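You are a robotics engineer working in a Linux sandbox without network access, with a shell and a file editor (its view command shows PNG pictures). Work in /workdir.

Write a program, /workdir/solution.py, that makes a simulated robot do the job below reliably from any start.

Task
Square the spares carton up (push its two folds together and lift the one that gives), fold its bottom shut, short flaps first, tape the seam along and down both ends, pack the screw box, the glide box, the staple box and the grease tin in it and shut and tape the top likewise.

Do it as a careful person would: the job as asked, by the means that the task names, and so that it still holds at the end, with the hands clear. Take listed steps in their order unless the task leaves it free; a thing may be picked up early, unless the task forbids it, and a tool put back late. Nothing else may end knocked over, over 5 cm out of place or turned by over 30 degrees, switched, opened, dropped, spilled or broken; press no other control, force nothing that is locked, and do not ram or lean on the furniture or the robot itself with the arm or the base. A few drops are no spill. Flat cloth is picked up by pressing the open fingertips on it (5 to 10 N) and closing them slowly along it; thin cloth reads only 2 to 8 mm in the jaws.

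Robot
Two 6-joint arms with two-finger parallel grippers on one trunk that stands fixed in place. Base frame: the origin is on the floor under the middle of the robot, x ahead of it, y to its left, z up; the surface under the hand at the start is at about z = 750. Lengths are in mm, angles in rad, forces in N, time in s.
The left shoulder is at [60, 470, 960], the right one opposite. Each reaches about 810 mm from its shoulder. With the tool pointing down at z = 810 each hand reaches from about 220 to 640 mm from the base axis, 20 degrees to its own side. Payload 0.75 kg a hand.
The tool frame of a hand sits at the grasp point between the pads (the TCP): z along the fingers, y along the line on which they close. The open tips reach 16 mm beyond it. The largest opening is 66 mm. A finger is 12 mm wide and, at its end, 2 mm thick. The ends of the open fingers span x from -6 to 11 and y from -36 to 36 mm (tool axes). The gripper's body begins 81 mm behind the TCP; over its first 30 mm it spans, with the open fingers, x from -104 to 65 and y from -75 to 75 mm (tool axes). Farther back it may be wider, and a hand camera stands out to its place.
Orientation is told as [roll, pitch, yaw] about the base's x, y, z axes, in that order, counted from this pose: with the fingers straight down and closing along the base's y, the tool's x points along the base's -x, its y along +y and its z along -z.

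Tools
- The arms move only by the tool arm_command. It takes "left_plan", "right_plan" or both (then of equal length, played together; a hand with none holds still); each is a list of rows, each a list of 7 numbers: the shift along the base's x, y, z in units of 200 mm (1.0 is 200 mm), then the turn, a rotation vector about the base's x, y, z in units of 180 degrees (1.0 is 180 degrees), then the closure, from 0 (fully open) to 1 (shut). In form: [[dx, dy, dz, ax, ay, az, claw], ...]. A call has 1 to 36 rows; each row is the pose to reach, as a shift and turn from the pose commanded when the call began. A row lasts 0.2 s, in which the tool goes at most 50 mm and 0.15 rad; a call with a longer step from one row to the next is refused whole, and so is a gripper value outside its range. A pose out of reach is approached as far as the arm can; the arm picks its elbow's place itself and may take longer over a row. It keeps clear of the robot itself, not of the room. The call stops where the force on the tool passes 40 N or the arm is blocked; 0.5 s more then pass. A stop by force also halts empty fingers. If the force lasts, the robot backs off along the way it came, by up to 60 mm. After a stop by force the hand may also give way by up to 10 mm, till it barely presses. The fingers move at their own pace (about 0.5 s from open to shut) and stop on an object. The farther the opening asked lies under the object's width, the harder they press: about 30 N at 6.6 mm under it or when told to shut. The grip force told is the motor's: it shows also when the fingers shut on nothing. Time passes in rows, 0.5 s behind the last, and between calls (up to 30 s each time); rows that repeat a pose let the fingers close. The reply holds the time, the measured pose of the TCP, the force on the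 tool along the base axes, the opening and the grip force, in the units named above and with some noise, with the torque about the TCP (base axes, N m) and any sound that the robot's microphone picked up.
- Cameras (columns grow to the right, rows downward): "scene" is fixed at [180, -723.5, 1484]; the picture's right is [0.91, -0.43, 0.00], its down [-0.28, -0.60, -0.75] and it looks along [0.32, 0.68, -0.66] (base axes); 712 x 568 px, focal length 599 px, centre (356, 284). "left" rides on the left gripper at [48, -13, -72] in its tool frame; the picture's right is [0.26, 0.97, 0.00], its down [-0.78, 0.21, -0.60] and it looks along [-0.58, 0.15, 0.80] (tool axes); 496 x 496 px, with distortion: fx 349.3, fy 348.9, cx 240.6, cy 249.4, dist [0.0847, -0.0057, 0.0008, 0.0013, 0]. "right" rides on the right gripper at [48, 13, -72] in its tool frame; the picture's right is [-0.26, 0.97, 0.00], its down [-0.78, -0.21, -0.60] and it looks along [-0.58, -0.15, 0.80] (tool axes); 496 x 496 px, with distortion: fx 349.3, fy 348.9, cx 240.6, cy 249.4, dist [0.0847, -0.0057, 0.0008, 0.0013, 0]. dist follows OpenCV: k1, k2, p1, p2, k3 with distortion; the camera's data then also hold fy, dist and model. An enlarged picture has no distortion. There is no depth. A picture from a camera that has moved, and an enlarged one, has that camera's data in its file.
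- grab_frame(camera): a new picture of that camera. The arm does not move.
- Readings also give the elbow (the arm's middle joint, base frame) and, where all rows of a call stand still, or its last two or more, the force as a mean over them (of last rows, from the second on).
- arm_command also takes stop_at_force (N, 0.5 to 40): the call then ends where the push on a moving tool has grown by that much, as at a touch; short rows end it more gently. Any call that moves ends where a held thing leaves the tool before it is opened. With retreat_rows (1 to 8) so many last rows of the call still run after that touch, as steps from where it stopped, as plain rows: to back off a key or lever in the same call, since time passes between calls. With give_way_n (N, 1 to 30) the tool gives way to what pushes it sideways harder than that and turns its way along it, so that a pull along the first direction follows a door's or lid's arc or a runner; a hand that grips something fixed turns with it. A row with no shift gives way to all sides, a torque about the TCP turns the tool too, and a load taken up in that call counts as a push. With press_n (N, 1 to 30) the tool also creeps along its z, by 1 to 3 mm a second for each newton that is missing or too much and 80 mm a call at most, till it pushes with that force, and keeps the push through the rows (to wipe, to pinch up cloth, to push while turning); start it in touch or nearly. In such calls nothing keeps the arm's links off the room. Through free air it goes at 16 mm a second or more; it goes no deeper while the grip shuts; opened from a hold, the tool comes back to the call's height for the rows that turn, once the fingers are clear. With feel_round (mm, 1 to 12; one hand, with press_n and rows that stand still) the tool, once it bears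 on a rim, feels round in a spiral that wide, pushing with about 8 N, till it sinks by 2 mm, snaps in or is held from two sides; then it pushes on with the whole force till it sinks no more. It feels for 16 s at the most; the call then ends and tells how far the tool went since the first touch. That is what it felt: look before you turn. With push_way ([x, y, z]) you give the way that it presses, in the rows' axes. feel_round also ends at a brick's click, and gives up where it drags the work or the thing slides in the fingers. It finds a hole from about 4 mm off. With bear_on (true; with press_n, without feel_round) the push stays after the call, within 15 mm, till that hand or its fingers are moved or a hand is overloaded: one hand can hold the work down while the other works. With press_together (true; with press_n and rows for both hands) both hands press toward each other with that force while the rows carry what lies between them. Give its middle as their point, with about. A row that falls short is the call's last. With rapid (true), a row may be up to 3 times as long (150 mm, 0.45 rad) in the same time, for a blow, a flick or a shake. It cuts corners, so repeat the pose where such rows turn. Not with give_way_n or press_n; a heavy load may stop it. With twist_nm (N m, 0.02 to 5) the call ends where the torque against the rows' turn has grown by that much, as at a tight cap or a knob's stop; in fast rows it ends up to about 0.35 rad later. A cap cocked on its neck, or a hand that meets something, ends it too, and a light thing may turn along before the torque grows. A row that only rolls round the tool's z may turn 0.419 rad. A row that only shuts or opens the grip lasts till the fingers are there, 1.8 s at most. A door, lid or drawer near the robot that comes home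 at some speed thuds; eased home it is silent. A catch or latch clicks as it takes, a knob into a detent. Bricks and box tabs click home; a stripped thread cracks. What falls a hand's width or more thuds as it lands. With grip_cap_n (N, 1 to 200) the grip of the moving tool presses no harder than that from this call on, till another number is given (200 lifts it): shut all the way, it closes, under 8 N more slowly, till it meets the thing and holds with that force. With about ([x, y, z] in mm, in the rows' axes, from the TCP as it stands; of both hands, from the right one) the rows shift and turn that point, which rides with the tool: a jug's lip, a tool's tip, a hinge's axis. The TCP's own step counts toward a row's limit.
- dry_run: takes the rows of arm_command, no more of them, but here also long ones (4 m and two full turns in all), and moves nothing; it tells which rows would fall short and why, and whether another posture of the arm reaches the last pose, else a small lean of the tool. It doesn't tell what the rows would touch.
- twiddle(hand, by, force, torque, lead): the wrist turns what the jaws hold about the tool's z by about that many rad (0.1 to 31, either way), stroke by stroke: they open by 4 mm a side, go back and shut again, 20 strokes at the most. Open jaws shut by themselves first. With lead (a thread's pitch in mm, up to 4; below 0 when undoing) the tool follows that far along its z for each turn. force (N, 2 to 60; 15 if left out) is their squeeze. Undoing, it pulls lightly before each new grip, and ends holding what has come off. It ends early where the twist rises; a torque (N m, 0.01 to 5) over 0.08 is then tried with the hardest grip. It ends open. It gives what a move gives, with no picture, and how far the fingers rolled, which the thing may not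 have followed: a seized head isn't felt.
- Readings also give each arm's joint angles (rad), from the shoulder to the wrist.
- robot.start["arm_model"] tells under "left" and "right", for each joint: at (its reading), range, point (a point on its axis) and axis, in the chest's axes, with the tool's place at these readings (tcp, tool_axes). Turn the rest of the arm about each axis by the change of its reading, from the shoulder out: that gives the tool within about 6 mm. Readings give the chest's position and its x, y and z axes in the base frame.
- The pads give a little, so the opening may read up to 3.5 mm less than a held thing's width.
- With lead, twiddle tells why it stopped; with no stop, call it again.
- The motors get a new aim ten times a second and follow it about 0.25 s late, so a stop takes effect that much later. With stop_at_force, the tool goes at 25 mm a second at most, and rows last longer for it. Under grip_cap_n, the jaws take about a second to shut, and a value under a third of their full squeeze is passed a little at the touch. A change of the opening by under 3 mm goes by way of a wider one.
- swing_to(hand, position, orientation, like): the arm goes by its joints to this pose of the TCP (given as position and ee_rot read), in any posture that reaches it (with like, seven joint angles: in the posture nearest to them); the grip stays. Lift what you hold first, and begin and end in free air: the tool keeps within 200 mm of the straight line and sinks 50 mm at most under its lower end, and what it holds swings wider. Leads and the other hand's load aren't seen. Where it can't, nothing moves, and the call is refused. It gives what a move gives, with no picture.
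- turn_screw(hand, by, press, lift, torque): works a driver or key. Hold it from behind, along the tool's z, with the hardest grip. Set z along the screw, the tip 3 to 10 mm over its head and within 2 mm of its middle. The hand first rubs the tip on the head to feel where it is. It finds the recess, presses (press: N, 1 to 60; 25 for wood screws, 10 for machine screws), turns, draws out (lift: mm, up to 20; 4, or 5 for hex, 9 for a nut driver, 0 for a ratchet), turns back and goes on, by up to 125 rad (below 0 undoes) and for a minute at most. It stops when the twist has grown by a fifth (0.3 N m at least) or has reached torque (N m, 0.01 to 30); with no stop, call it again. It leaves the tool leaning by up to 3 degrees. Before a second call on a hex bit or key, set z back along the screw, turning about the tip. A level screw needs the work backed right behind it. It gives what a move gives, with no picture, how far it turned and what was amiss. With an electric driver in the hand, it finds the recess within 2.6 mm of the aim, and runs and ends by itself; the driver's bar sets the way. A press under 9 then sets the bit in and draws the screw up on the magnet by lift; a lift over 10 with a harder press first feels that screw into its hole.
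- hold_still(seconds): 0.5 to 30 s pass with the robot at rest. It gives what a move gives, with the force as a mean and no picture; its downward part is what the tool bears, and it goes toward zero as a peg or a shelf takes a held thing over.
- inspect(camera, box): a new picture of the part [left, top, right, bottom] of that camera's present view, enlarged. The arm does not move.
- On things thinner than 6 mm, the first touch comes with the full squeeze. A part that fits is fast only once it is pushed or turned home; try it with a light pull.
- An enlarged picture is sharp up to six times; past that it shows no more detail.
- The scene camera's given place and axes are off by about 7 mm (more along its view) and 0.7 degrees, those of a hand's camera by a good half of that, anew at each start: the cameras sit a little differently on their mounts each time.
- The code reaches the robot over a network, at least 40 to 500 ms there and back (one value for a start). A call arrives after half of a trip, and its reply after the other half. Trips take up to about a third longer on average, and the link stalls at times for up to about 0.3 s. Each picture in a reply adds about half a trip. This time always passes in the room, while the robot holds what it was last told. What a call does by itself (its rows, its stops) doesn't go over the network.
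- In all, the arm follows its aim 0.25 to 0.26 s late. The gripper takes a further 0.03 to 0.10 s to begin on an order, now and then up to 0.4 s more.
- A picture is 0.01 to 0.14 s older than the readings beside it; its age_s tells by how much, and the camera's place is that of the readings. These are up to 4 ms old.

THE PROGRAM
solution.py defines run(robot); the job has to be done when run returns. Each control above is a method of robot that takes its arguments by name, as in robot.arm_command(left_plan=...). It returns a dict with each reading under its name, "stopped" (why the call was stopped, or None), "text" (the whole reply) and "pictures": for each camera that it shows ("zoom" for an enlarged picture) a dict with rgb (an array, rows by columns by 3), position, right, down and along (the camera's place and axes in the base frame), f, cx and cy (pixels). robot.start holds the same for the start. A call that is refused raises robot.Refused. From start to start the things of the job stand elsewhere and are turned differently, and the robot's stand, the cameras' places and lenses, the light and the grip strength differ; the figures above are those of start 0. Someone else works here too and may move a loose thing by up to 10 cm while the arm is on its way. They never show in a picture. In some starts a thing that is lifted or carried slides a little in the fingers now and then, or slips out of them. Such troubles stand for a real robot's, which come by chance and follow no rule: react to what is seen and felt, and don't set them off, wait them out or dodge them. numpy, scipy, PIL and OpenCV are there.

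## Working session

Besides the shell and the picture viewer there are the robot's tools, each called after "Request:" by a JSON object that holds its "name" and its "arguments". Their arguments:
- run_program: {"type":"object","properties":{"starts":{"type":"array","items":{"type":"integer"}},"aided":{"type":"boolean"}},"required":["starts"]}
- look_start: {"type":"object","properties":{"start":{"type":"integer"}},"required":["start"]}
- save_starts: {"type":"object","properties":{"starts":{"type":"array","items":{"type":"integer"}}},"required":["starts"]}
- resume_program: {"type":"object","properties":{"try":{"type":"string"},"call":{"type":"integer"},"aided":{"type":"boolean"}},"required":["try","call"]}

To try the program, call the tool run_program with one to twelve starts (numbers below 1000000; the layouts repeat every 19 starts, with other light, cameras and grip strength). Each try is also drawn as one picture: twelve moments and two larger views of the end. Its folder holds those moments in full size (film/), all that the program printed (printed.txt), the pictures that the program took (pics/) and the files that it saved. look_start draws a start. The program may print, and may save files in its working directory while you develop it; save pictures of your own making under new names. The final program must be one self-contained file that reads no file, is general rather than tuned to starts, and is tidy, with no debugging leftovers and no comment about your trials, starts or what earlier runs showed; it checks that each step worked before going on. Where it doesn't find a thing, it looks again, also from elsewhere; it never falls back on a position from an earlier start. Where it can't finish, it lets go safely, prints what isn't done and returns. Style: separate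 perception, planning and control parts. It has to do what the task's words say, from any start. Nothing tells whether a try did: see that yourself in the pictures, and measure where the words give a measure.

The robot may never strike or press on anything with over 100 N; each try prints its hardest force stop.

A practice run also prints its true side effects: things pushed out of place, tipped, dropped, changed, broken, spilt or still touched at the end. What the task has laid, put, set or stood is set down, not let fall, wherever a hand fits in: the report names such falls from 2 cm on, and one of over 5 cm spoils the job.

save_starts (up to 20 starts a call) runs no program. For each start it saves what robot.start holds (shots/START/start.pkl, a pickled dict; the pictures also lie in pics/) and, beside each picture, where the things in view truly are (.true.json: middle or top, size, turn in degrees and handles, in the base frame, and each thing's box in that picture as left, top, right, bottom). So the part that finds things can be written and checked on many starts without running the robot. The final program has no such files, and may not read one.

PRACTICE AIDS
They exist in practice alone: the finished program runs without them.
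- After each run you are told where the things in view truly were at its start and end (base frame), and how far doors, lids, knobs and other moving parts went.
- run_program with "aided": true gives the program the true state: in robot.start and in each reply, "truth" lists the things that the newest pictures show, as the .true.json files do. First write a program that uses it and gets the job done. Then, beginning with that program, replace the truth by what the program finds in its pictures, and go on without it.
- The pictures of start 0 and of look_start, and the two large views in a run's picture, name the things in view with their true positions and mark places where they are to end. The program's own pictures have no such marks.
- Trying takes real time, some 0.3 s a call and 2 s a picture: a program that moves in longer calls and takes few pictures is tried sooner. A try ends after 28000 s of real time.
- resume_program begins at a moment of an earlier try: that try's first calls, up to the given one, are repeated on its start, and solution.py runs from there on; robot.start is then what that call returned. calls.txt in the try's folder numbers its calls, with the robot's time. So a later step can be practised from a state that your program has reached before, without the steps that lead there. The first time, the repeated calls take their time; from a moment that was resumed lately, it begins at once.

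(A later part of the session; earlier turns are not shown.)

```bash
cd /workdir && for d in runs/077*; do echo $d; grep -v "disc\|survey" $d/log.txt | cut -c1-215; done
```

```text
runs/077_start0
== find the things 0 t=0 c=0
    see carton [429,-221,750,-101,2,0,0,0,0] m=0.80 d=0.3 Lo | true 428,-224,756 yaw -101  t=78 c=33
== square the carton up 0 t=78 c=33
      t=99 c=47 | -187,-27,-2 e=-36,30,-7 F=-24,-18,4 o=0 | 155,-28,15 e=16,6,-3 F=12,0,2 o=66
      t=102 c=48 | -179,-79,-3 e=-32,25,-8 F=-8,2,7 o=0 | 160,-25,16 e=14,4,-3 F=10,-5,3 o=66
      t=103 c=49 | -178,-79,-3 e=-45,35,-11 F=-23,-9,2 o=0 | 160,-23,16 e=24,11,-4 F=17,-5,3 o=66
      t=106 c=50 | -174,-82,-2 e=-41,33,-10 F=-23,-9,1 o=0 | 146,-23,83 e=25,14,0 F=16,2,-1 o=66
    lift_fold done  [0.6, 0.3] t=106 c=50
    overbend done   t=123 c=56
    see carton [400,-148,749,-94,78,-1,-2,-1,-1] m=0.96 d=0.4 Lo | true 398,-150,827 yaw -94 lw78 t=128 c=60
== stand it bottom up 0 t=128 c=60
    carry done   t=162 c=72
    see carton [399,-140,747,-87,88,-2,0,1,0] m=0.90 d=0.5 So | true 398,-142,874 yaw -87 lw88 t=178 c=79
== place it for folding 0 t=178 c=79
    carry done   t=208 c=91
    see carton [394,-152,747,-48,88,-1,-4,0,1] m=0.91 d=0.5 So | true 393,-154,874 yaw -49 lw88 t=223 c=98
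== fold the bottom shut 0 t=223 c=98
    fold_short_flaps done   t=242 c=109
    see carton [387,-152,747,-51,87,90,90,0,0] m=0.85 d=0.5 So | true 386,-155,874 yaw -51 lbf98 lw87 rbf100 t=246 c=113
    short left 98
    short right 100
      t=252 c=115 | 16,109,94 e=-1,-1,-11 F=13,-2,2 o=0 | -16,-111,106 e=2,-1,0 F=1,3,4 o=0 || fbf-0(-2,-79,88) lw87(-111,-2,2) bbf-0(5,75,88) ftf0(-1,-78,-84) btf1(5,74,-84)
      t=252 c=117 | 19,111,119 e=-1,1,3 F=4,0,-5 o=0 | -17,-110,105 e=3,-1,-1 F=0,0,3 o=0 || fbf-0(-2,-79,88) lw87(-111,-2,2) bbf-0(5,75,88) ftf0(-1,-78,-84) btf1(5,74,-84)
      t=254 c=119 | 21,101,111 e=3,13,4 F=-15,3,1 o=0 | -15,-88,104 e=3,0,-3 F=-3,-11,-1 o=0 || fbf7(0,-68,92) lw87(-109,2,4) bbf4(5,79,88) ftf0(0,-77,-80) btf2(5,76,-84)
      t=255 c=121 | 20,93,110 e=3,24,2 F=-19,5,-1 o=0 | -14,-81,105 e=4,-1,-3 F=1,-11,0 o=0 || fbf10(2,-64,93) lw87(-108,1,4) bbf11(5,76,88) ftf0(2,-76,-79) btf2(5,76,-84)
      t=257 c=123 | 20,71,106 e=6,39,-1 F=-17,9,-1 o=0 | -12,-71,106 e=4,-1,-3 F=-1,-14,0 o=0 || fbf15(9,-62,87) lw87(-106,-7,2) bbf23(2,66,85) ftf1(11,-72,-84) btf1(0,81,-84)
      t=258 c=125 | 15,61,105 e=6,48,-1 F=23,4,2 o=0 | -13,-66,105 e=1,-3,-3 F=-2,-15,-1 o=0 || fbf18(10,-60,86) lw88(-108,-12,2) bbf30(-3,63,83) ftf1(11,-71,-84) btf1(-6,80,-84)
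      t=259 c=127 | 13,57,105 e=7,50,3 F=21,3,2 o=0 | -11,-59,103 e=0,-2,-2 F=-3,-15,-1 o=0 || fbf25(13,-58,85) lw89(-107,-17,2) bbf31(-5,59,83) ftf1(16,-73,-84) btf0(-8,77,-84)
      t=260 c=129 | 12,53,103 e=8,52,5 F=21,4,3 o=0 | -10,-54,101 e=-1,-3,-1 F=-4,-16,1 o=0 || fbf30(14,-55,83) lw91(-107,-15,2) bbf34(-6,57,82) ftf1(17,-72,-84) btf0(-9,78,-84)
      t=261 c=131 | 8,42,100 e=7,45,7 F=19,1,4 o=0 | -11,-48,98 e=-4,-3,0 F=-5,-15,2 o=0 || fbf36(14,-49,81) lw91(-107,-13,2) bbf50(-6,50,75) ftf0(17,-72,-84) btf1(-10,78,-84)
      t=262 c=133 | -3,-5,94 e=-2,-1,5 F=14,-4,1 o=0 | -3,-38,91 e=2,0,-2 F=-3,-10,0 o=0 || fbf14(12,-27,87) lw88(-109,16,2) bbf22(-10,100,85) ftf-1(14,-36,-84) btf2(-13,114,-84)
      t=264 c=135 | -3,20,78 e=-1,-1,-4 F=21,-5,0 o=0 | -2,-36,86 e=0,-1,-1 F=-2,-10,1 o=0 || fbf15(12,-26,87) lw88(-108,17,2) bbf22(-10,102,85) ftf-1(14,-36,-84) btf2(-14,115,-84)
      t=265 c=137 | -4,28,72 e=-1,0,-4 F=19,-6,-1 o=0 | 0,-31,79 e=0,0,-2 F=-2,-10,0 o=0 || fbf15(15,-19,87) lw88(-108,19,2) bbf22(-12,107,85) ftf-1(17,-30,-84) btf2(-15,120,-84)
      t=266 c=139 | -5,32,73 e=-1,2,3 F=15,-3,-1 o=0 | 2,-29,75 e=0,-1,0 F=-3,-12,4 o=0 || fbf18(14,-16,87) lw89(-108,22,2) bbf22(-12,109,85) ftf-1(17,-28,-84) btf2(-16,122,-84)
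      t=267 c=141 | -4,33,73 e=1,3,10 F=13,-1,7 o=0 | 2,-23,72 e=-2,1,5 F=-3,-13,8 o=0 || fbf21(14,-11,86) lw89(-108,24,2) bbf23(-13,111,85) ftf-2(18,-25,-84) btf4(-17,123,-84)
      t=268 c=143 | -3,35,72 e=4,4,17 F=7,0,16 o=0 | 2,-21,71 e=-4,2,11 F=-4,-12,14 o=0 || fbf22(13,-7,85) lw89(-109,26,2) bbf25(-13,112,84) ftf-4(17,-25,-84) btf6(-17,124,-84)
      t=269 c=145 | -2,37,74 e=6,5,25 F=4,1,18 o=0 | 2,-20,70 e=-6,3,17 F=-1,-10,21 o=0 || fbf22(12,-7,85) lw89(-109,28,2) bbf25(-14,114,84) ftf-5(17,-24,-85) btf7(-16,125,-84)
      t=270 c=147 | -3,39,74 e=7,3,33 F=8,0,24 o=0 | 2,-18,69 e=-8,4,24 F=-1,-6,28 o=0 || fbf22(13,-5,85) lw89(-110,30,1) bbf26(-14,115,84) ftf-6(17,-23,-85) btf8(-17,125,-85)
      t=272 c=149 | -25,38,147 e=0,-2,2 F=3,0,-6 o=0 | 27,-39,142 e=2,1,-3 F=0,0,-6 o=0 || fbf14(14,-17,87) lw88(-109,22,2) bbf24(-12,109,85) ftf-1(16,-27,-84) btf2(-16,122,-84)
    fold_long_flaps done   t=272 c=150
    see carton [425,-120,747,-38,89,90,90,2,15] m=0.75 d=0.5 So | true 424,-122,874 yaw -37 lbf86 fbf14 lw88 bbf24 rbf87 t=276 c=154
    see carton [425,-120,746,-37,89,90,90,22,15] m=0.89 d=0.4 So | true 424,-122,874 yaw -37 lbf86 fbf14 lw88 bbf24 rbf87 t=281 c=157
== fold the bottom shut 1 t=281 c=157
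      t=288 c=159 | 16,96,101 e=-2,2,-7 F=1,0,4 o=0 | -18,-95,107 e=0,0,-1 F=1,2,4 o=0 || fbf14(-1,-69,88) lw88(-111,-2,3) bbf24(2,60,86) ftf-1(-1,-79,-83) btf2(2,73,-83)
      t=289 c=161 | 21,94,112 e=1,1,-3 F=-5,2,-3 o=0 | -18,-95,106 e=0,0,-2 F=-1,0,1 o=0 || fbf14(-1,-69,88) lw88(-111,-2,3) bbf24(2,60,86) ftf-1(-1,-79,-83) btf2(2,73,-83)
      t=290 c=163 | 18,71,105 e=1,-1,-3 F=-15,5,-1 o=0 | -13,-73,104 e=3,-1,-3 F=-6,-13,-1 o=0 || fbf17(0,-63,88) lw88(-110,0,3) bbf24(2,64,86) ftf-1(1,-75,-83) btf2(1,78,-83)
      t=291 c=165 | 18,72,105 e=4,9,-2 F=-13,6,-1 o=0 | -11,-65,104 e=3,-1,-3 F=-7,-13,-1 o=0 || fbf20(4,-57,87) lw88(-109,0,3) bbf26(2,66,85) ftf-1(5,-72,-83) btf2(0,81,-83)
      t=293 c=167 | 15,56,103 e=8,22,-1 F=-4,4,2 o=0 | -11,-58,102 e=3,-2,-3 F=-7,-15,0 o=0 || fbf26(4,-55,86) lw89(-109,-2,3) bbf36(0,61,82) ftf-0(6,-71,-83) btf1(-2,82,-83)
      t=294 c=169 | 10,46,97 e=9,26,-2 F=3,3,7 o=0 | -9,-50,98 e=3,-1,-3 F=-6,-17,-1 o=0 || fbf32(7,-50,83) lw90(-108,-2,3) bbf47(0,54,77) ftf-0(8,-71,-83) btf1(-2,82,-83)
      t=295 c=171 | 7,41,93 e=9,25,-1 F=9,0,6 o=0 | -9,-46,96 e=1,-2,-1 F=-7,-17,2 o=0 || fbf35(7,-48,82) lw90(-108,-1,3) bbf54(0,53,73) ftf-1(9,-70,-83) btf2(-2,83,-83)
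      t=296 c=173 | 1,28,82 e=5,15,-6 F=9,-2,6 o=0 | -8,-39,93 e=0,-1,2 F=-7,-18,5 o=0 || fbf40(7,-42,80) lw90(-108,2,3) bbf69(1,51,64) ftf-3(9,-69,-83) btf4(-2,84,-83)
      t=297 c=175 | -3,25,87 e=3,8,5 F=15,-6,1 o=0 | -7,-36,89 e=-2,-2,4 F=-7,-15,6 o=0 || fbf46(7,-38,78) lw90(-108,3,3) bbf66(1,54,67) ftf-3(9,-67,-83) btf5(-1,85,-83)
      t=298 c=177 | -6,26,84 e=1,4,8 F=15,-5,3 o=0 | -5,-30,82 e=-2,-1,3 F=-7,-16,5 o=0 || fbf55(8,-33,73) lw90(-108,5,3) bbf68(1,54,65) ftf-3(10,-67,-83) btf6(-1,85,-83)
      t=299 c=179 | -5,30,79 e=2,6,10 F=7,-3,5 o=0 | -1,-28,76 e=-1,-2,4 F=-5,-15,6 o=0 || fbf64(8,-31,68) lw90(-108,5,3) bbf71(0,53,63) ftf-3(10,-67,-83) btf6(-1,85,-83)
      t=300 c=181 | -6,30,65 e=3,5,3 F=-1,2,6 o=0 | 1,-24,70 e=-1,-1,5 F=-5,-13,7 o=0 || fbf73(8,-28,62) lw90(-108,5,3) bbf84(1,51,55) ftf-3(10,-67,-83) btf6(-1,85,-83)
      t=301 c=183 | -7,27,59 e=2,2,4 F=2,-1,8 o=0 | 3,-21,63 e=-2,0,5 F=-6,-13,6 o=0 || fbf84(8,-28,55) lw90(-108,3,3) bbf90(0,49,51) ftf-2(10,-67,-83) btf5(-1,85,-83)
      t=302 c=185 | -7,27,58 e=2,0,10 F=3,-3,11 o=0 | 5,-21,57 e=-2,0,6 F=-5,-12,7 o=0 || fbf90(7,-28,51) lw90(-107,2,3) bbf90(1,49,51) ftf-2(10,-67,-83) btf4(-2,84,-83)
      t=304 c=187 | -6,27,57 e=4,-3,15 F=8,-4,13 o=0 | 7,-18,57 e=-2,3,12 F=-5,-10,14 o=0 || fbf90(7,-28,51) lw90(-107,2,3) bbf90(1,49,51) ftf-2(10,-67,-83) btf4(-2,84,-83)
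      t=306 c=189 | -24,39,147 e=1,-1,2 F=6,-4,-5 o=0 | 25,-37,143 e=0,3,-2 F=2,4,-6 o=0 || fbf48(8,-40,77) lw90(-107,0,3) bbf49(1,56,76) ftf-0(10,-69,-83) btf2(-1,84,-83)
    fold_long_flaps done   t=306 c=190
    see carton [434,-115,746,-33,90,88,88,48,47] m=0.90 d=0.4 So | true 434,-116,874 yaw -33 lbf87 fbf48 lw90 bbf49 rbf87 t=310 c=194
END t=319 c=197
runs/077_start13
== find the things 0 t=0 c=0
    see carton [440,-140,750,-83,2,0,0,0,0] m=0.75 d=0.4 Lo | true 443,-142,756 yaw -83  t=84 c=33
== square the carton up 0 t=84 c=33
      t=107 c=47 | -187,1,-4 e=-19,19,-6 F=-13,-2,-1 o=0 | 155,2,15 e=29,9,-3 F=11,-10,3 o=66
      t=110 c=48 | -192,-22,-4 e=-19,23,-6 F=-7,6,8 o=0 | 147,-64,15 e=19,7,-3 F=10,6,8 o=66
      t=112 c=49 | -192,-22,-4 e=-30,36,-9 F=-17,3,5 o=0 | 147,-64,15 e=31,10,-5 F=16,1,4 o=66
      t=115 c=50 | -191,-22,-4 e=-29,35,-9 F=-17,2,2 o=0 | 132,-60,81 e=32,12,-2 F=15,-3,-1 o=66
    lift_fold done  [0.3, -0.7] t=115 c=50
    overbend done   t=133 c=56
    see carton [394,-74,749,-91,79,0,-3,0,-2] m=0.97 d=0.4 Lo | true 396,-74,828 yaw -90 lw79 t=139 c=60
== stand it bottom up 0 t=139 c=60
    carry done   t=174 c=72
    see carton [398,-141,748,-89,92,-1,0,1,-1] m=0.91 d=0.5 So | true 400,-141,874 yaw -89 lw91 t=192 c=79
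== place it for folding 0 t=192 c=79
    carry done   t=224 c=91
    see carton [392,-153,747,-48,87,-1,-4,0,0] m=0.95 d=0.5 So | true 394,-154,874 yaw -48 lw88 t=240 c=98
== fold the bottom shut 0 t=240 c=98
      ! stopped 257.1 stopped in row 1 (left hand): the held thing left the tool; the commanded pose is now the measured one
    fold_short_flaps done   t=262 c=109
    see carton [388,-160,747,-49,87,90,90,0,0] m=0.87 d=0.5 So | true 390,-162,874 yaw -49 lbf101 lw87 rbf102 t=272 c=117
    short left 100
    short right 102
      t=278 c=119 | 16,109,96 e=-2,0,-10 F=24,-2,2 o=0 | -16,-109,105 e=2,0,-1 F=1,0,4 o=0 || fbf0(0,-75,88) lw87(-109,1,2) ftf0(0,-75,-84) bbf0(6,79,88) btf1(6,77,-84)
      t=279 c=121 | 19,110,114 e=-1,1,-1 F=5,1,-5 o=0 | -17,-109,106 e=3,0,-2 F=4,9,-1 o=0 || fbf0(0,-75,88) lw87(-109,1,2) ftf0(0,-75,-84) bbf0(6,79,88) btf1(6,77,-84)
      t=281 c=123 | 20,97,111 e=2,9,4 F=-20,4,-1 o=0 | -16,-87,106 e=2,1,-1 F=-3,-11,1 o=0 || fbf8(0,-66,88) lw87(-109,5,2) ftf0(0,-71,-84) bbf4(6,80,88) btf3(6,80,-84)
      t=283 c=125 | 21,93,111 e=3,22,3 F=-8,4,2 o=0 | -17,-80,106 e=1,0,-2 F=-3,-13,-1 o=0 || fbf12(0,-62,88) lw87(-108,5,2) ftf0(0,-71,-84) bbf9(6,77,88) btf4(6,80,-84)
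      t=285 c=127 | 21,72,108 e=8,39,0 F=-7,8,2 o=0 | -15,-73,107 e=1,-2,-2 F=-2,-14,0 o=0 || fbf17(3,-62,87) lw87(-108,0,2) ftf0(3,-72,-84) bbf20(5,67,86) btf2(4,80,-84)
      t=287 c=129 | 17,56,102 e=9,43,-3 F=18,2,2 o=0 | -14,-65,106 e=0,-3,-2 F=-3,-14,0 o=0 || fbf22(6,-59,86) lw88(-110,-9,2) ftf1(7,-73,-84) bbf32(-2,60,82) btf1(-4,79,-84)
      t=288 c=131 | 13,54,103 e=8,43,1 F=26,0,3 o=0 | -11,-58,104 e=1,-2,-1 F=-3,-13,0 o=0 || fbf26(8,-56,84) lw89(-109,-10,2) ftf1(11,-73,-84) bbf32(-3,60,83) btf1(-6,79,-84)
      t=290 c=133 | 12,54,104 e=9,48,6 F=24,1,4 o=0 | -11,-53,102 e=-2,-3,0 F=-3,-16,3 o=0 || fbf31(9,-54,83) lw90(-109,-10,2) ftf1(12,-73,-84) bbf32(-5,59,82) btf1(-7,79,-84)
      t=291 c=135 | 10,50,101 e=10,48,8 F=20,3,4 o=0 | -10,-46,97 e=-2,-3,0 F=-4,-15,2 o=0 || fbf39(10,-49,80) lw92(-109,-9,2) ftf1(14,-72,-84) bbf37(-6,57,80) btf1(-9,79,-84)
      t=293 c=137 | 8,41,96 e=9,44,8 F=8,3,8 o=0 | -8,-42,94 e=-3,-3,1 F=-3,-13,4 o=0 || fbf46(11,-46,77) lw92(-109,-9,2) ftf1(14,-72,-84) bbf54(-6,49,72) btf1(-9,78,-84)
      t=294 c=139 | -4,1,85 e=0,6,3 F=-3,2,2 o=0 | -2,-33,87 e=1,0,0 F=-4,-12,2 o=0 || fbf23(11,-24,85) lw87(-107,14,2) ftf-1(15,-39,-84) bbf26(-8,97,84) btf2(-11,112,-84)
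      t=296 c=141 | -6,9,73 e=-2,-3,-3 F=23,-8,-2 o=0 | 0,-30,81 e=0,0,1 F=-3,-10,1 o=0 || fbf22(13,-19,85) lw87(-108,18,2) ftf-1(15,-34,-84) bbf26(-8,103,84) btf3(-12,116,-84)
      t=298 c=143 | -7,16,72 e=-2,-6,3 F=20,-7,1 o=0 | 1,-27,74 e=0,0,0 F=-2,-9,2 o=0 || fbf22(12,-14,85) lw87(-108,24,2) ftf-1(15,-28,-84) bbf26(-9,107,84) btf4(-12,121,-84)
      t=299 c=145 | -8,20,71 e=-2,-8,9 F=17,-6,4 o=0 | 2,-25,70 e=-2,0,3 F=-2,-10,8 o=0 || fbf23(10,-9,85) lw87(-109,27,2) ftf-4(15,-26,-84) bbf26(-11,112,84) btf7(-13,123,-84)
      t=301 c=147 | -9,24,72 e=-1,-8,17 F=14,-5,6 o=0 | 2,-21,70 e=-4,1,10 F=-2,-10,14 o=0 || fbf24(10,-6,85) lw87(-109,30,1) ftf-6(14,-24,-85) bbf26(-11,114,84) btf9(-13,124,-85)
      t=302 c=149 | -8,29,73 e=1,-7,24 F=10,-5,11 o=0 | 2,-19,68 e=-5,3,15 F=-4,-11,20 o=0 || fbf24(9,-3,84) lw88(-110,32,1) ftf-7(14,-23,-85) bbf26(-11,117,84) btf11(-13,126,-85)
      t=304 c=151 | -8,29,73 e=2,-10,32 F=11,-4,16 o=0 | 2,-19,67 e=-8,4,21 F=0,-6,28 o=0 || fbf25(9,-3,84) lw88(-110,32,1) ftf-8(14,-23,-85) bbf25(-11,117,84) btf11(-13,126,-85)
      t=307 c=153 | -23,40,146 e=2,0,1 F=2,0,-6 o=0 | 26,-39,143 e=1,1,-2 F=0,2,-6 o=0 || fbf20(20,-12,86) lw90(-105,26,2) ftf-1(22,-24,-84) bbf24(-9,110,85) btf2(-12,124,-84)
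    fold_long_flaps done   t=307 c=154
    see carton [426,-130,747,-37,91,89,90,1,20] m=0.72 d=0.5 So | true 429,-130,874 yaw -36 lbf89 fbf20 lw90 bbf24 rbf89 t=312 c=158
    see carton [426,-130,747,-37,91,89,90,24,16] m=0.81 d=0.4 So | true 429,-130,874 yaw -36 lbf89 fbf20 lw90 bbf24 rbf89 t=317 c=161
== fold the bottom shut 1 t=317 c=161
      t=325 c=163 | 15,95,101 e=-2,2,-7 F=1,-1,4 o=0 | -17,-95,107 e=1,-2,-1 F=0,1,4 o=0 || fbf20(4,-63,86) lw90(-109,1,2) ftf-1(4,-76,-84) bbf24(2,63,85) btf2(1,76,-84)
      t=326 c=165 | 21,92,112 e=1,1,-2 F=-17,7,-3 o=0 | -15,-93,107 e=3,-1,-2 F=-5,-9,0 o=0 || fbf20(4,-63,86) lw90(-109,1,2) ftf-1(4,-76,-84) bbf24(2,63,85) btf2(1,76,-84)
      t=328 c=167 | 17,69,105 e=1,-2,-3 F=-17,8,-2 o=0 | -13,-72,105 e=3,-1,-2 F=-6,-11,0 o=0 || fbf20(4,-62,87) lw90(-109,1,2) ftf-1(4,-76,-84) bbf24(2,64,85) btf2(2,77,-84)
      t=329 c=169 | 16,67,105 e=2,5,-1 F=-16,8,-2 o=0 | -12,-64,104 e=3,-1,-3 F=-6,-12,0 o=0 || fbf23(6,-58,85) lw89(-107,0,2) ftf-1(6,-74,-84) bbf26(3,65,85) btf2(2,79,-84)
      t=331 c=171 | 12,51,104 e=6,15,1 F=-14,8,0 o=0 | -11,-56,102 e=3,-2,-2 F=-6,-13,1 o=0 || fbf30(6,-54,83) lw90(-108,-2,2) ftf-0(7,-73,-84) bbf36(2,59,81) btf2(1,80,-84)
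      t=333 c=173 | 7,45,92 e=7,22,-6 F=16,-5,6 o=0 | -9,-49,97 e=3,-2,-3 F=-7,-15,-1 o=0 || fbf35(7,-50,81) lw90(-107,-1,2) ftf-0(9,-73,-84) bbf49(2,52,75) btf2(1,80,-84)
      t=335 c=175 | 6,44,91 e=9,24,-2 F=15,-2,4 o=0 | -9,-44,95 e=1,-2,-1 F=-7,-15,2 o=0 || fbf41(9,-47,79) lw90(-107,-1,2) ftf-0(9,-73,-84) bbf49(2,52,75) btf2(1,80,-84)
      t=336 c=177 | 3,39,85 e=8,24,-1 F=5,1,8 o=0 | -7,-40,91 e=1,-3,0 F=-6,-14,4 o=0 || fbf47(10,-44,76) lw91(-105,-1,2) ftf-0(11,-72,-84) bbf57(2,49,71) btf2(1,80,-84)
      t=338 c=179 | 2,37,83 e=9,24,2 F=-5,7,6 o=0 | -5,-34,86 e=1,-2,1 F=-6,-13,4 o=0 || fbf56(10,-41,72) lw91(-105,-1,2) ftf-0(11,-72,-84) bbf64(2,47,67) btf2(1,80,-84)
      t=339 c=181 | -3,26,76 e=5,15,2 F=1,1,9 o=0 | -2,-30,80 e=0,-2,2 F=-5,-13,6 o=0 || fbf64(10,-39,67) lw91(-105,-1,2) ftf-0(11,-72,-84) bbf72(3,45,62) btf2(1,80,-84)
      t=341 c=183 | -5,23,68 e=3,9,0 F=-11,7,4 o=0 | 0,-26,73 e=0,-1,2 F=-6,-12,6 o=0 || fbf72(9,-36,62) lw91(-105,-1,2) ftf-0(11,-72,-84) bbf83(2,43,55) btf2(1,80,-84)
      t=342 c=185 | -7,19,61 e=2,3,1 F=4,-1,8 o=0 | 3,-23,65 e=0,0,1 F=-5,-12,5 o=0 || fbf80(10,-35,57) lw91(-105,-1,2) ftf-0(11,-72,-84) bbf86(2,43,53) btf2(1,80,-84)
      t=344 c=187 | -7,20,57 e=2,0,3 F=3,-1,8 o=0 | 4,-21,59 e=-1,1,1 F=-5,-10,6 o=0 || fbf88(9,-34,52) lw91(-105,-1,2) ftf-0(11,-72,-84) bbf90(2,43,50) btf2(1,80,-84)
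      t=346 c=189 | -7,21,57 e=3,-3,11 F=9,-4,11 o=0 | 6,-19,56 e=-2,2,6 F=-5,-9,10 o=0 || fbf90(10,-34,50) lw91(-105,-1,2) ftf-0(11,-72,-84) bbf90(2,43,50) btf2(1,80,-84)
      t=347 c=191 | -7,21,58 e=3,-6,16 F=6,-4,13 o=0 | 7,-17,56 e=-2,4,11 F=-2,-4,13 o=0 || fbf90(10,-34,50) lw91(-105,-1,2) ftf-0(11,-72,-84) bbf90(2,43,50) btf2(1,80,-84)
      t=350 c=193 | -26,36,148 e=-1,-4,3 F=2,-1,-6 o=0 | 25,-39,143 e=0,1,-2 F=1,2,-6 o=0 || fbf51(10,-42,74) lw91(-105,-1,2) ftf-0(11,-72,-84) bbf52(3,51,74) btf2(1,80,-84)
    fold_long_flaps done   t=350 c=194
    see carton [431,-130,747,-34,91,88,88,49,49] m=0.92 d=0.4 So | true 434,-130,874 yaw -34 lbf90 fbf51 lw91 bbf52 rbf90 t=356 c=198
END t=366 c=201
runs/077_start15
== find the things 0 t=0 c=0
    see carton [360,-240,750,-89,0,0,0,0,0] m=0.83 d=0.4 Lo | true 364,-238,756 yaw -88  t=91 c=33
== square the carton up 0 t=91 c=33
      t=119 c=48 | -187,2,-2 e=-17,20,-5 F=-14,-1,0 o=0 | 155,2,18 e=17,3,-1 F=11,6,-4 o=66
      t=122 c=49 | -189,-34,-3 e=-16,20,-6 F=-3,6,7 o=0 | 153,-44,18 e=12,3,-1 F=10,4,5 o=66
      t=124 c=50 | -190,-35,-3 e=-25,30,-10 F=-20,-1,2 o=0 | 153,-44,18 e=20,6,-2 F=16,0,2 o=66
      t=127 c=51 | -188,-36,-3 e=-24,29,-9 F=-20,0,2 o=0 | 137,-41,84 e=20,6,1 F=15,-2,-2 o=66
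    lift_fold done  [-1.1, -1.6] t=127 c=51
    overbend done   t=146 c=57
    see carton [321,-171,748,-90,80,-1,-2,0,1] m=0.89 d=0.4 Lo | true 322,-171,828 yaw -89 lw80 t=153 c=61
== stand it bottom up 0 t=153 c=61
    carry done   t=192 c=73
    see carton [324,-138,748,-69,89,0,-2,0,2] m=0.89 d=0.5 So | true 326,-137,874 yaw -68 lw89 t=210 c=80
== place it for folding 0 t=210 c=80
    carry done   t=243 c=92
    see carton [321,-149,747,-49,89,1,-3,0,1] m=0.88 d=0.4 So | true 322,-148,874 yaw -48 lw89 t=260 c=99
== fold the bottom shut 0 t=260 c=99
    fold_short_flaps done   t=284 c=110
    see carton [316,-155,746,-46,87,90,90,-1,2] m=0.84 d=0.4 So | true 318,-154,874 yaw -46 lw87 lbf98 rbf99 t=288 c=114
    short left 98
    short right 100
      t=295 c=116 | 16,111,100 e=-1,1,-6 F=2,0,4 o=0 | -16,-111,103 e=2,-1,-3 F=0,1,4 o=0 || lw87(-112,2,3) ftf0(-2,-74,-83) fbf1(-3,-74,89) btf1(3,79,-83) bbf0(4,79,89)
      t=297 c=118 | 21,110,110 e=2,1,-1 F=-2,1,-6 o=0 | -18,-109,105 e=2,0,-3 F=-1,-5,-3 o=0 || lw87(-112,2,3) ftf0(-2,-74,-83) fbf1(-3,-74,89) btf1(3,79,-83) bbf0(4,79,89)
      t=299 c=120 | 20,96,108 e=2,8,1 F=-16,6,1 o=0 | -17,-89,105 e=1,-1,-2 F=-2,-12,1 o=0 || lw87(-111,2,3) ftf0(-2,-73,-83) fbf9(-2,-67,89) btf2(4,79,-83) bbf4(3,77,89)
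      t=301 c=122 | 22,93,107 e=5,20,0 F=-16,8,-1 o=0 | -15,-81,105 e=3,-1,-3 F=-1,-13,0 o=0 || lw87(-110,3,4) ftf0(0,-72,-82) fbf13(0,-62,90) btf3(4,79,-83) bbf10(4,76,89)
      t=304 c=124 | 20,71,108 e=9,31,0 F=-13,11,-2 o=0 | -14,-73,106 e=2,-3,-2 F=-1,-14,0 o=0 || lw87(-110,-6,3) ftf1(5,-72,-83) fbf16(4,-61,88) btf1(-2,81,-83) bbf22(-1,67,87)
      t=306 c=126 | 16,57,107 e=11,33,0 F=0,5,5 o=0 | -13,-65,105 e=1,-3,-3 F=-2,-14,-1 o=0 || lw87(-110,-18,3) ftf1(10,-74,-83) fbf22(8,-60,86) btf1(-10,78,-83) bbf28(-8,60,85)
      t=308 c=128 | 14,57,107 e=11,36,4 F=17,-1,0 o=0 | -11,-59,104 e=0,-2,-2 F=-3,-15,-1 o=0 || lw88(-109,-16,3) ftf1(13,-72,-83) fbf26(10,-56,85) btf2(-10,78,-83) bbf28(-8,61,85)
      t=310 c=130 | 12,53,104 e=12,38,5 F=-4,8,5 o=0 | -10,-54,101 e=-1,-3,-1 F=-2,-15,1 o=0 || lw90(-109,-14,3) ftf0(15,-71,-83) fbf31(11,-52,84) btf2(-11,78,-83) bbf34(-7,59,83)
      t=312 c=132 | 9,47,97 e=11,35,2 F=2,5,7 o=0 | -11,-49,99 e=-4,-4,0 F=-2,-14,4 o=0 || lw90(-109,-14,3) ftf0(15,-71,-83) fbf37(11,-48,82) btf3(-11,78,-83) bbf43(-7,55,79)
      t=314 c=134 | 5,35,93 e=8,26,3 F=3,2,8 o=0 | -9,-43,94 e=-4,-4,0 F=-2,-13,4 o=0 || lw90(-109,-13,3) ftf-1(16,-70,-83) fbf45(12,-43,78) btf4(-11,80,-83) bbf58(-6,50,71)
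      t=316 c=136 | 0,24,85 e=6,14,1 F=4,1,8 o=0 | -6,-35,89 e=-3,-1,1 F=-3,-13,5 o=0 || lw91(-108,-12,3) ftf-1(16,-69,-83) fbf52(11,-38,75) btf4(-12,80,-83) bbf65(-6,49,67)
      t=318 c=138 | -1,25,80 e=5,10,2 F=14,-5,4 o=0 | -2,-31,83 e=-1,-1,1 F=-2,-12,5 o=0 || lw91(-108,-12,3) ftf-1(16,-69,-83) fbf59(11,-35,71) btf4(-12,80,-83) bbf69(-5,48,65)
      t=320 c=140 | -3,25,75 e=4,7,4 F=0,1,6 o=0 | -1,-27,78 e=-2,-1,2 F=-3,-10,6 o=0 || lw91(-108,-12,3) ftf-1(16,-69,-83) fbf67(10,-33,66) btf4(-12,80,-83) bbf72(-6,47,62)
      t=322 c=142 | -4,25,68 e=4,5,4 F=1,1,6 o=0 | 2,-24,71 e=-2,0,2 F=-3,-9,5 o=0 || lw91(-108,-12,3) ftf-1(16,-69,-83) fbf75(10,-32,61) btf4(-12,80,-83) bbf80(-5,47,58)
      t=324 c=144 | -7,24,61 e=2,2,3 F=3,-1,7 o=0 | 3,-22,63 e=-2,1,2 F=-2,-9,5 o=0 || lw91(-108,-12,3) ftf-1(16,-69,-83) fbf83(9,-31,56) btf4(-11,80,-83) bbf86(-5,45,53)
      t=325 c=146 | -7,23,56 e=3,-2,6 F=5,-2,9 o=0 | 6,-20,57 e=-2,2,3 F=-3,-7,7 o=0 || lw91(-108,-12,3) ftf-0(16,-70,-83) fbf90(10,-32,51) btf4(-11,80,-83) bbf90(-5,44,51)
      t=327 c=148 | -6,23,56 e=4,-5,14 F=9,-5,13 o=0 | 6,-17,57 e=-3,4,11 F=0,-1,19 o=0 || lw91(-108,-12,3) ftf-0(16,-70,-83) fbf90(10,-32,51) btf4(-11,80,-83) bbf90(-5,44,51)
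      t=330 c=150 | -26,39,147 e=-1,-1,2 F=3,-3,-6 o=0 | 25,-41,142 e=0,-1,-2 F=1,1,-7 o=0 || lw90(-108,-13,3) ftf0(16,-70,-83) fbf51(11,-41,75) btf2(-11,80,-83) bbf52(-6,51,75)
    fold_long_flaps done   t=330 c=151
    see carton [320,-155,747,-37,90,88,88,50,50] m=0.93 d=0.4 So | true 322,-152,874 yaw -36 lw90 fbf51 lbf88 bbf52 rbf90 t=336 c=155
END t=348 c=158
runs/077_start2
== find the things 0 t=0 c=0
    see carton [339,-44,750,-91,2,0,0,0,0] m=0.90 d=0.3 Lo | true 339,-48,756 yaw -91  t=83 c=33
== square the carton up 0 t=83 c=33
      t=106 c=47 | -188,2,-3 e=-15,10,-5 F=-14,-3,0 o=0 | 155,0,16 e=14,8,-5 F=14,-4,0 o=66
      t=109 c=48 | -188,-27,-4 e=-14,9,-5 F=-6,6,9 o=0 | 155,-24,17 e=12,6,-3 F=8,3,6 o=66
      t=110 c=49 | -188,-27,-4 e=-22,14,-7 F=-18,0,3 o=0 | 155,-23,17 e=20,12,-5 F=19,-3,6 o=66
      t=114 c=50 | -187,-28,-4 e=-21,14,-7 F=-17,0,2 o=0 | 139,-21,82 e=20,16,-3 F=18,-2,-1 o=66
    lift_fold done  [0.7, 1.8] t=114 c=50
    overbend done   t=131 c=56
    see carton [319,24,750,-90,79,0,-1,0,0] m=0.91 d=0.4 Lo | true 320,21,828 yaw -91 lw79 t=137 c=60
== stand it bottom up 0 t=137 c=60
    carry done   t=174 c=73
    see carton [324,-140,749,-69,88,-1,-1,0,1] m=0.96 d=0.5 So | true 323,-144,874 yaw -70 lw89 t=191 c=80
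== place it for folding 0 t=191 c=80
    carry done   t=222 c=92
    see carton [321,-151,748,-49,88,0,-4,0,0] m=0.91 d=0.4 So | true 320,-156,874 yaw -49 lw88 t=237 c=99
== fold the bottom shut 0 t=237 c=99
      ! stopped 253.4 stopped in row 1 (right hand): the held thing left the tool; the commanded pose is now the measured one
      ! stopped 254.5 stopped in row 1 (left hand): the held thing left the tool; the commanded pose is now the measured one
    fold_short_flaps done   t=258 c=110
    see carton [317,-157,748,-48,87,90,90,-1,1] m=0.87 d=0.4 So | true 316,-160,874 yaw -49 lw87 lbf100 rbf101 t=267 c=118
    short left 100
    short right 100
      t=273 c=120 | 16,108,102 e=-2,-2,-4 F=2,0,5 o=0 | -17,-112,106 e=1,-2,0 F=1,2,4 o=0 || lw87(-110,-1,1) ftf1(-2,-79,-85) fbf0(-2,-79,87) btf1(6,74,-85) bbf0(6,74,87)
      t=275 c=122 | 18,109,106 e=-1,-3,-4 F=-5,0,-4 o=0 | -18,-111,104 e=1,-2,-2 F=-1,-6,1 o=0 || lw87(-110,-1,1) ftf1(-2,-79,-85) fbf0(-2,-79,87) btf1(6,74,-85) bbf0(6,74,87)
      t=276 c=124 | 20,99,110 e=2,10,3 F=-15,7,0 o=0 | -16,-89,105 e=2,-1,-2 F=-1,-9,-1 o=0 || lw87(-109,1,2) ftf1(0,-78,-82) fbf6(-1,-71,90) btf1(6,75,-85) bbf6(6,75,87)
      t=278 c=126 | 22,92,109 e=4,21,1 F=-16,9,0 o=0 | -15,-81,106 e=3,-1,-2 F=-1,-12,-2 o=0 || lw87(-108,0,3) ftf1(0,-78,-81) fbf11(0,-66,91) btf1(6,74,-85) bbf12(6,72,87)
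      t=280 c=128 | 20,68,107 e=8,30,-1 F=-17,11,-1 o=0 | -13,-73,105 e=4,-3,-4 F=0,-14,0 o=0 || lw87(-107,-11,1) ftf2(10,-74,-85) fbf14(9,-64,86) btf1(-3,79,-85) bbf25(-1,63,84)
      t=282 c=130 | 17,64,104 e=11,40,-2 F=19,0,4 o=0 | -12,-66,105 e=1,-3,-3 F=-2,-13,-1 o=0 || lw88(-108,-12,1) ftf1(11,-71,-85) fbf18(10,-60,86) btf1(-7,80,-85) bbf30(-4,62,82)
      t=283 c=132 | 15,60,102 e=12,44,-2 F=10,3,6 o=0 | -11,-59,103 e=1,-3,-3 F=-1,-14,-2 o=0 || lw89(-107,-13,1) ftf1(14,-70,-85) fbf22(12,-56,85) btf1(-8,80,-85) bbf35(-5,59,80)
      t=284 c=134 | 13,54,100 e=13,45,1 F=3,6,6 o=0 | -9,-54,100 e=-1,-4,-3 F=-2,-15,0 o=0 || lw91(-108,-15,1) ftf1(17,-72,-85) fbf28(14,-56,83) btf1(-10,78,-85) bbf40(-7,54,78)
      t=286 c=136 | 5,24,95 e=7,21,1 F=0,2,7 o=0 | -9,-48,98 e=-2,-4,0 F=-2,-12,5 o=0 || lw88(-109,13,1) ftf-1(14,-37,-85) fbf10(13,-30,87) btf2(-16,113,-85) bbf26(-12,98,83)
      t=287 c=138 | -4,15,88 e=-1,1,-2 F=18,-9,0 o=0 | -5,-40,92 e=0,-1,-1 F=-2,-9,-1 o=0 || lw88(-109,13,1) ftf-1(14,-37,-85) fbf10(13,-30,87) btf2(-16,113,-85) bbf26(-12,98,83)
      t=289 c=140 | -6,26,79 e=-2,-2,-5 F=17,-8,-2 o=0 | -1,-34,87 e=1,1,-1 F=-3,-9,0 o=0 || lw87(-109,14,1) ftf-1(16,-34,-85) fbf12(14,-26,87) btf2(-16,116,-85) bbf26(-12,101,83)
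      t=291 c=142 | -6,30,76 e=-1,-2,-2 F=17,-8,0 o=0 | -1,-32,81 e=-1,0,-1 F=-2,-10,1 o=0 || lw87(-108,15,1) ftf-1(16,-32,-85) fbf13(14,-23,86) btf2(-17,117,-85) bbf26(-12,102,83)
      t=292 c=144 | -4,34,75 e=2,2,3 F=0,1,9 o=0 | 1,-28,77 e=-1,0,2 F=-2,-13,4 o=0 || lw87(-107,14,1) ftf-2(18,-31,-85) fbf17(15,-19,86) btf2(-17,118,-85) bbf26(-13,104,83)
      t=294 c=146 | -3,37,74 e=4,6,9 F=-1,1,12 o=0 | 2,-26,74 e=-2,-1,5 F=-1,-14,11 o=0 || lw87(-108,16,1) ftf-3(18,-30,-85) fbf18(14,-17,85) btf4(-18,119,-85) bbf26(-13,105,83)
      t=295 c=148 | -2,39,74 e=6,9,16 F=-1,3,16 o=0 | 2,-23,73 e=-4,0,11 F=-2,-16,17 o=0 || lw87(-108,19,1) ftf-5(18,-28,-86) fbf18(14,-14,85) btf6(-18,120,-85) bbf26(-14,108,83)
      t=297 c=150 | -1,40,74 e=8,11,24 F=-1,3,21 o=0 | 2,-22,72 e=-5,0,17 F=-1,-18,24 o=0 || lw88(-109,21,1) ftf-6(17,-28,-86) fbf18(13,-12,85) btf7(-18,122,-86) bbf27(-14,109,83)
      t=298 c=152 | 0,42,74 e=10,10,32 F=-1,2,26 o=0 | 3,-19,71 e=-7,2,24 F=0,-13,34 o=0 || lw88(-110,23,0) ftf-8(17,-26,-86) fbf18(12,-10,85) btf9(-18,123,-86) bbf28(-14,111,82)
      t=301 c=154 | -24,38,147 e=1,-2,2 F=7,-4,-4 o=0 | 25,-40,145 e=0,0,0 F=-2,0,-6 o=0 || lw87(-107,15,1) ftf-1(18,-28,-85) fbf12(16,-21,87) btf2(-18,120,-85) bbf27(-13,104,83)
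    fold_long_flaps done   t=301 c=155
    see carton [352,-125,748,-32,88,90,90,-1,13] m=0.74 d=0.5 So | true 352,-126,874 yaw -32 lw87 lbf88 fbf12 bbf27 rbf89 t=306 c=159
    see carton [352,-125,748,-32,88,90,90,10,13] m=0.75 d=0.4 So | true 352,-126,874 yaw -32 lw87 lbf88 fbf12 bbf27 rbf89 t=311 c=162
== fold the bottom shut 1 t=311 c=162
    carry done   t=343 c=174
    see carton [320,-149,748,-49,88,90,90,27,11] m=0.88 d=0.4 So | true 319,-153,874 yaw -50 lw88 lbf88 fbf12 bbf27 rbf89 t=359 c=181
== fold the bottom shut 2 t=359 c=181
      t=365 c=183 | 15,97,102 e=-3,0,-5 F=2,-1,4 o=0 | -16,-98,107 e=2,-1,-1 F=1,0,3 o=0 || lw88(-109,-3,1) ftf-0(0,-80,-85) fbf12(0,-73,87) btf1(6,73,-85) bbf27(6,56,83)
      t=367 c=185 | 20,95,113 e=0,-2,1 F=-15,3,-2 o=0 | -19,-97,107 e=1,0,-1 F=0,0,3 o=0 || lw88(-109,-3,1) ftf-0(0,-80,-85) fbf12(0,-73,87) btf1(6,73,-85) bbf27(6,56,83)
      t=368 c=187 | 18,74,108 e=0,-1,0 F=-14,4,-2 o=0 | -16,-75,107 e=1,1,-1 F=-2,-8,-1 o=0 || lw87(-109,3,1) ftf-0(1,-72,-84) fbf12(1,-63,87) btf2(4,80,-85) bbf27(4,65,83)
      t=370 c=189 | 17,72,107 e=1,5,-1 F=5,-1,4 o=0 | -15,-67,107 e=0,2,-1 F=-2,-9,-1 o=0 || lw87(-108,4,1) ftf-0(4,-68,-85) fbf14(3,-58,86) btf2(3,84,-85) bbf28(4,67,83)
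      t=372 c=191 | 12,59,101 e=3,19,-4 F=-12,7,-1 o=0 | -14,-60,105 e=-2,0,-1 F=-2,-11,0 o=0 || lw88(-108,3,1) ftf-0(4,-69,-85) fbf20(4,-55,85) btf2(3,84,-85) bbf38(4,62,79)
      t=373 c=193 | 9,47,98 e=5,22,-3 F=2,0,5 o=0 | -13,-55,103 e=-4,-2,0 F=-4,-11,2 o=0 || lw88(-107,2,1) ftf0(6,-69,-85) fbf24(5,-53,84) btf2(2,84,-85) bbf48(3,56,75)
      t=375 c=195 | 6,43,92 e=5,20,-4 F=14,-2,4 o=0 | -11,-49,100 e=-4,-2,0 F=-2,-12,2 o=0 || lw89(-107,3,1) ftf0(9,-68,-85) fbf30(7,-50,82) btf2(3,84,-85) bbf56(4,54,71)
      t=376 c=197 | 4,40,88 e=5,20,-3 F=13,-2,4 o=0 | -10,-43,97 e=-5,-3,2 F=-3,-11,3 o=0 || lw90(-106,2,1) ftf0(9,-68,-85) fbf34(9,-47,81) btf2(3,84,-85) bbf60(4,53,68)
      t=378 c=199 | 2,35,85 e=5,16,0 F=5,1,7 o=0 | -9,-38,92 e=-7,-2,3 F=-4,-12,6 o=0 || lw90(-105,6,1) ftf-2(9,-68,-85) fbf39(8,-41,79) btf4(3,86,-85) bbf65(4,53,65)
      t=379 c=201 | -1,31,81 e=3,11,2 F=3,1,7 o=0 | -8,-34,87 e=-7,-2,4 F=-4,-12,7 o=0 || lw90(-106,7,1) ftf-2(9,-66,-85) fbf47(8,-37,75) btf4(3,86,-85) bbf70(4,53,62)
      t=381 c=203 | -4,29,74 e=2,9,1 F=3,-1,8 o=0 | -2,-29,79 e=-3,-2,2 F=-2,-11,7 o=0 || lw90(-106,13,1) ftf-3(10,-61,-85) fbf52(8,-28,72) btf9(2,89,-86) bbf78(4,58,57)
      t=382 c=205 | -5,33,65 e=2,12,-1 F=1,0,7 o=0 | -2,-26,75 e=-5,-2,5 F=-3,-13,10 o=0 || lw90(-106,13,1) ftf-4(10,-60,-85) fbf59(8,-24,68) btf9(2,89,-86) bbf83(4,58,53)
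      t=384 c=207 | -5,30,61 e=3,10,2 F=2,1,7 o=0 | 3,-22,68 e=-2,0,5 F=0,-10,8 o=0 || lw90(-106,10,1) ftf-2(10,-62,-85) fbf74(8,-24,59) btf7(3,87,-86) bbf88(4,55,50)
      t=385 c=209 | -7,23,57 e=2,1,5 F=3,-2,9 o=0 | 5,-19,60 e=-2,2,4 F=-2,-7,7 o=0 || lw90(-106,9,1) ftf-0(10,-63,-85) fbf87(8,-24,51) btf6(3,87,-85) bbf90(4,53,49)
      t=387 c=211 | -6,23,56 e=4,-3,14 F=9,-4,14 o=0 | 6,-17,57 e=-3,4,11 F=1,2,18 o=0 || lw90(-106,9,1) ftf-0(10,-63,-85) fbf90(8,-24,49) btf6(2,86,-85) bbf90(4,53,49)
      t=389 c=213 | -25,39,146 e=0,-1,1 F=1,-1,-7 o=0 | 24,-40,144 e=-1,0,-1 F=-2,0,-6 o=0 || lw90(-105,6,1) ftf1(10,-64,-85) fbf48(8,-36,75) btf2(3,87,-85) bbf51(5,59,73)
    fold_long_flaps done   t=389 c=214
    see carton [335,-142,748,-46,89,88,88,50,47] m=0.93 d=0.4 So | true 334,-146,874 yaw -46 lw90 lbf88 fbf48 bbf51 rbf89 t=394 c=218
END t=405 c=221
```

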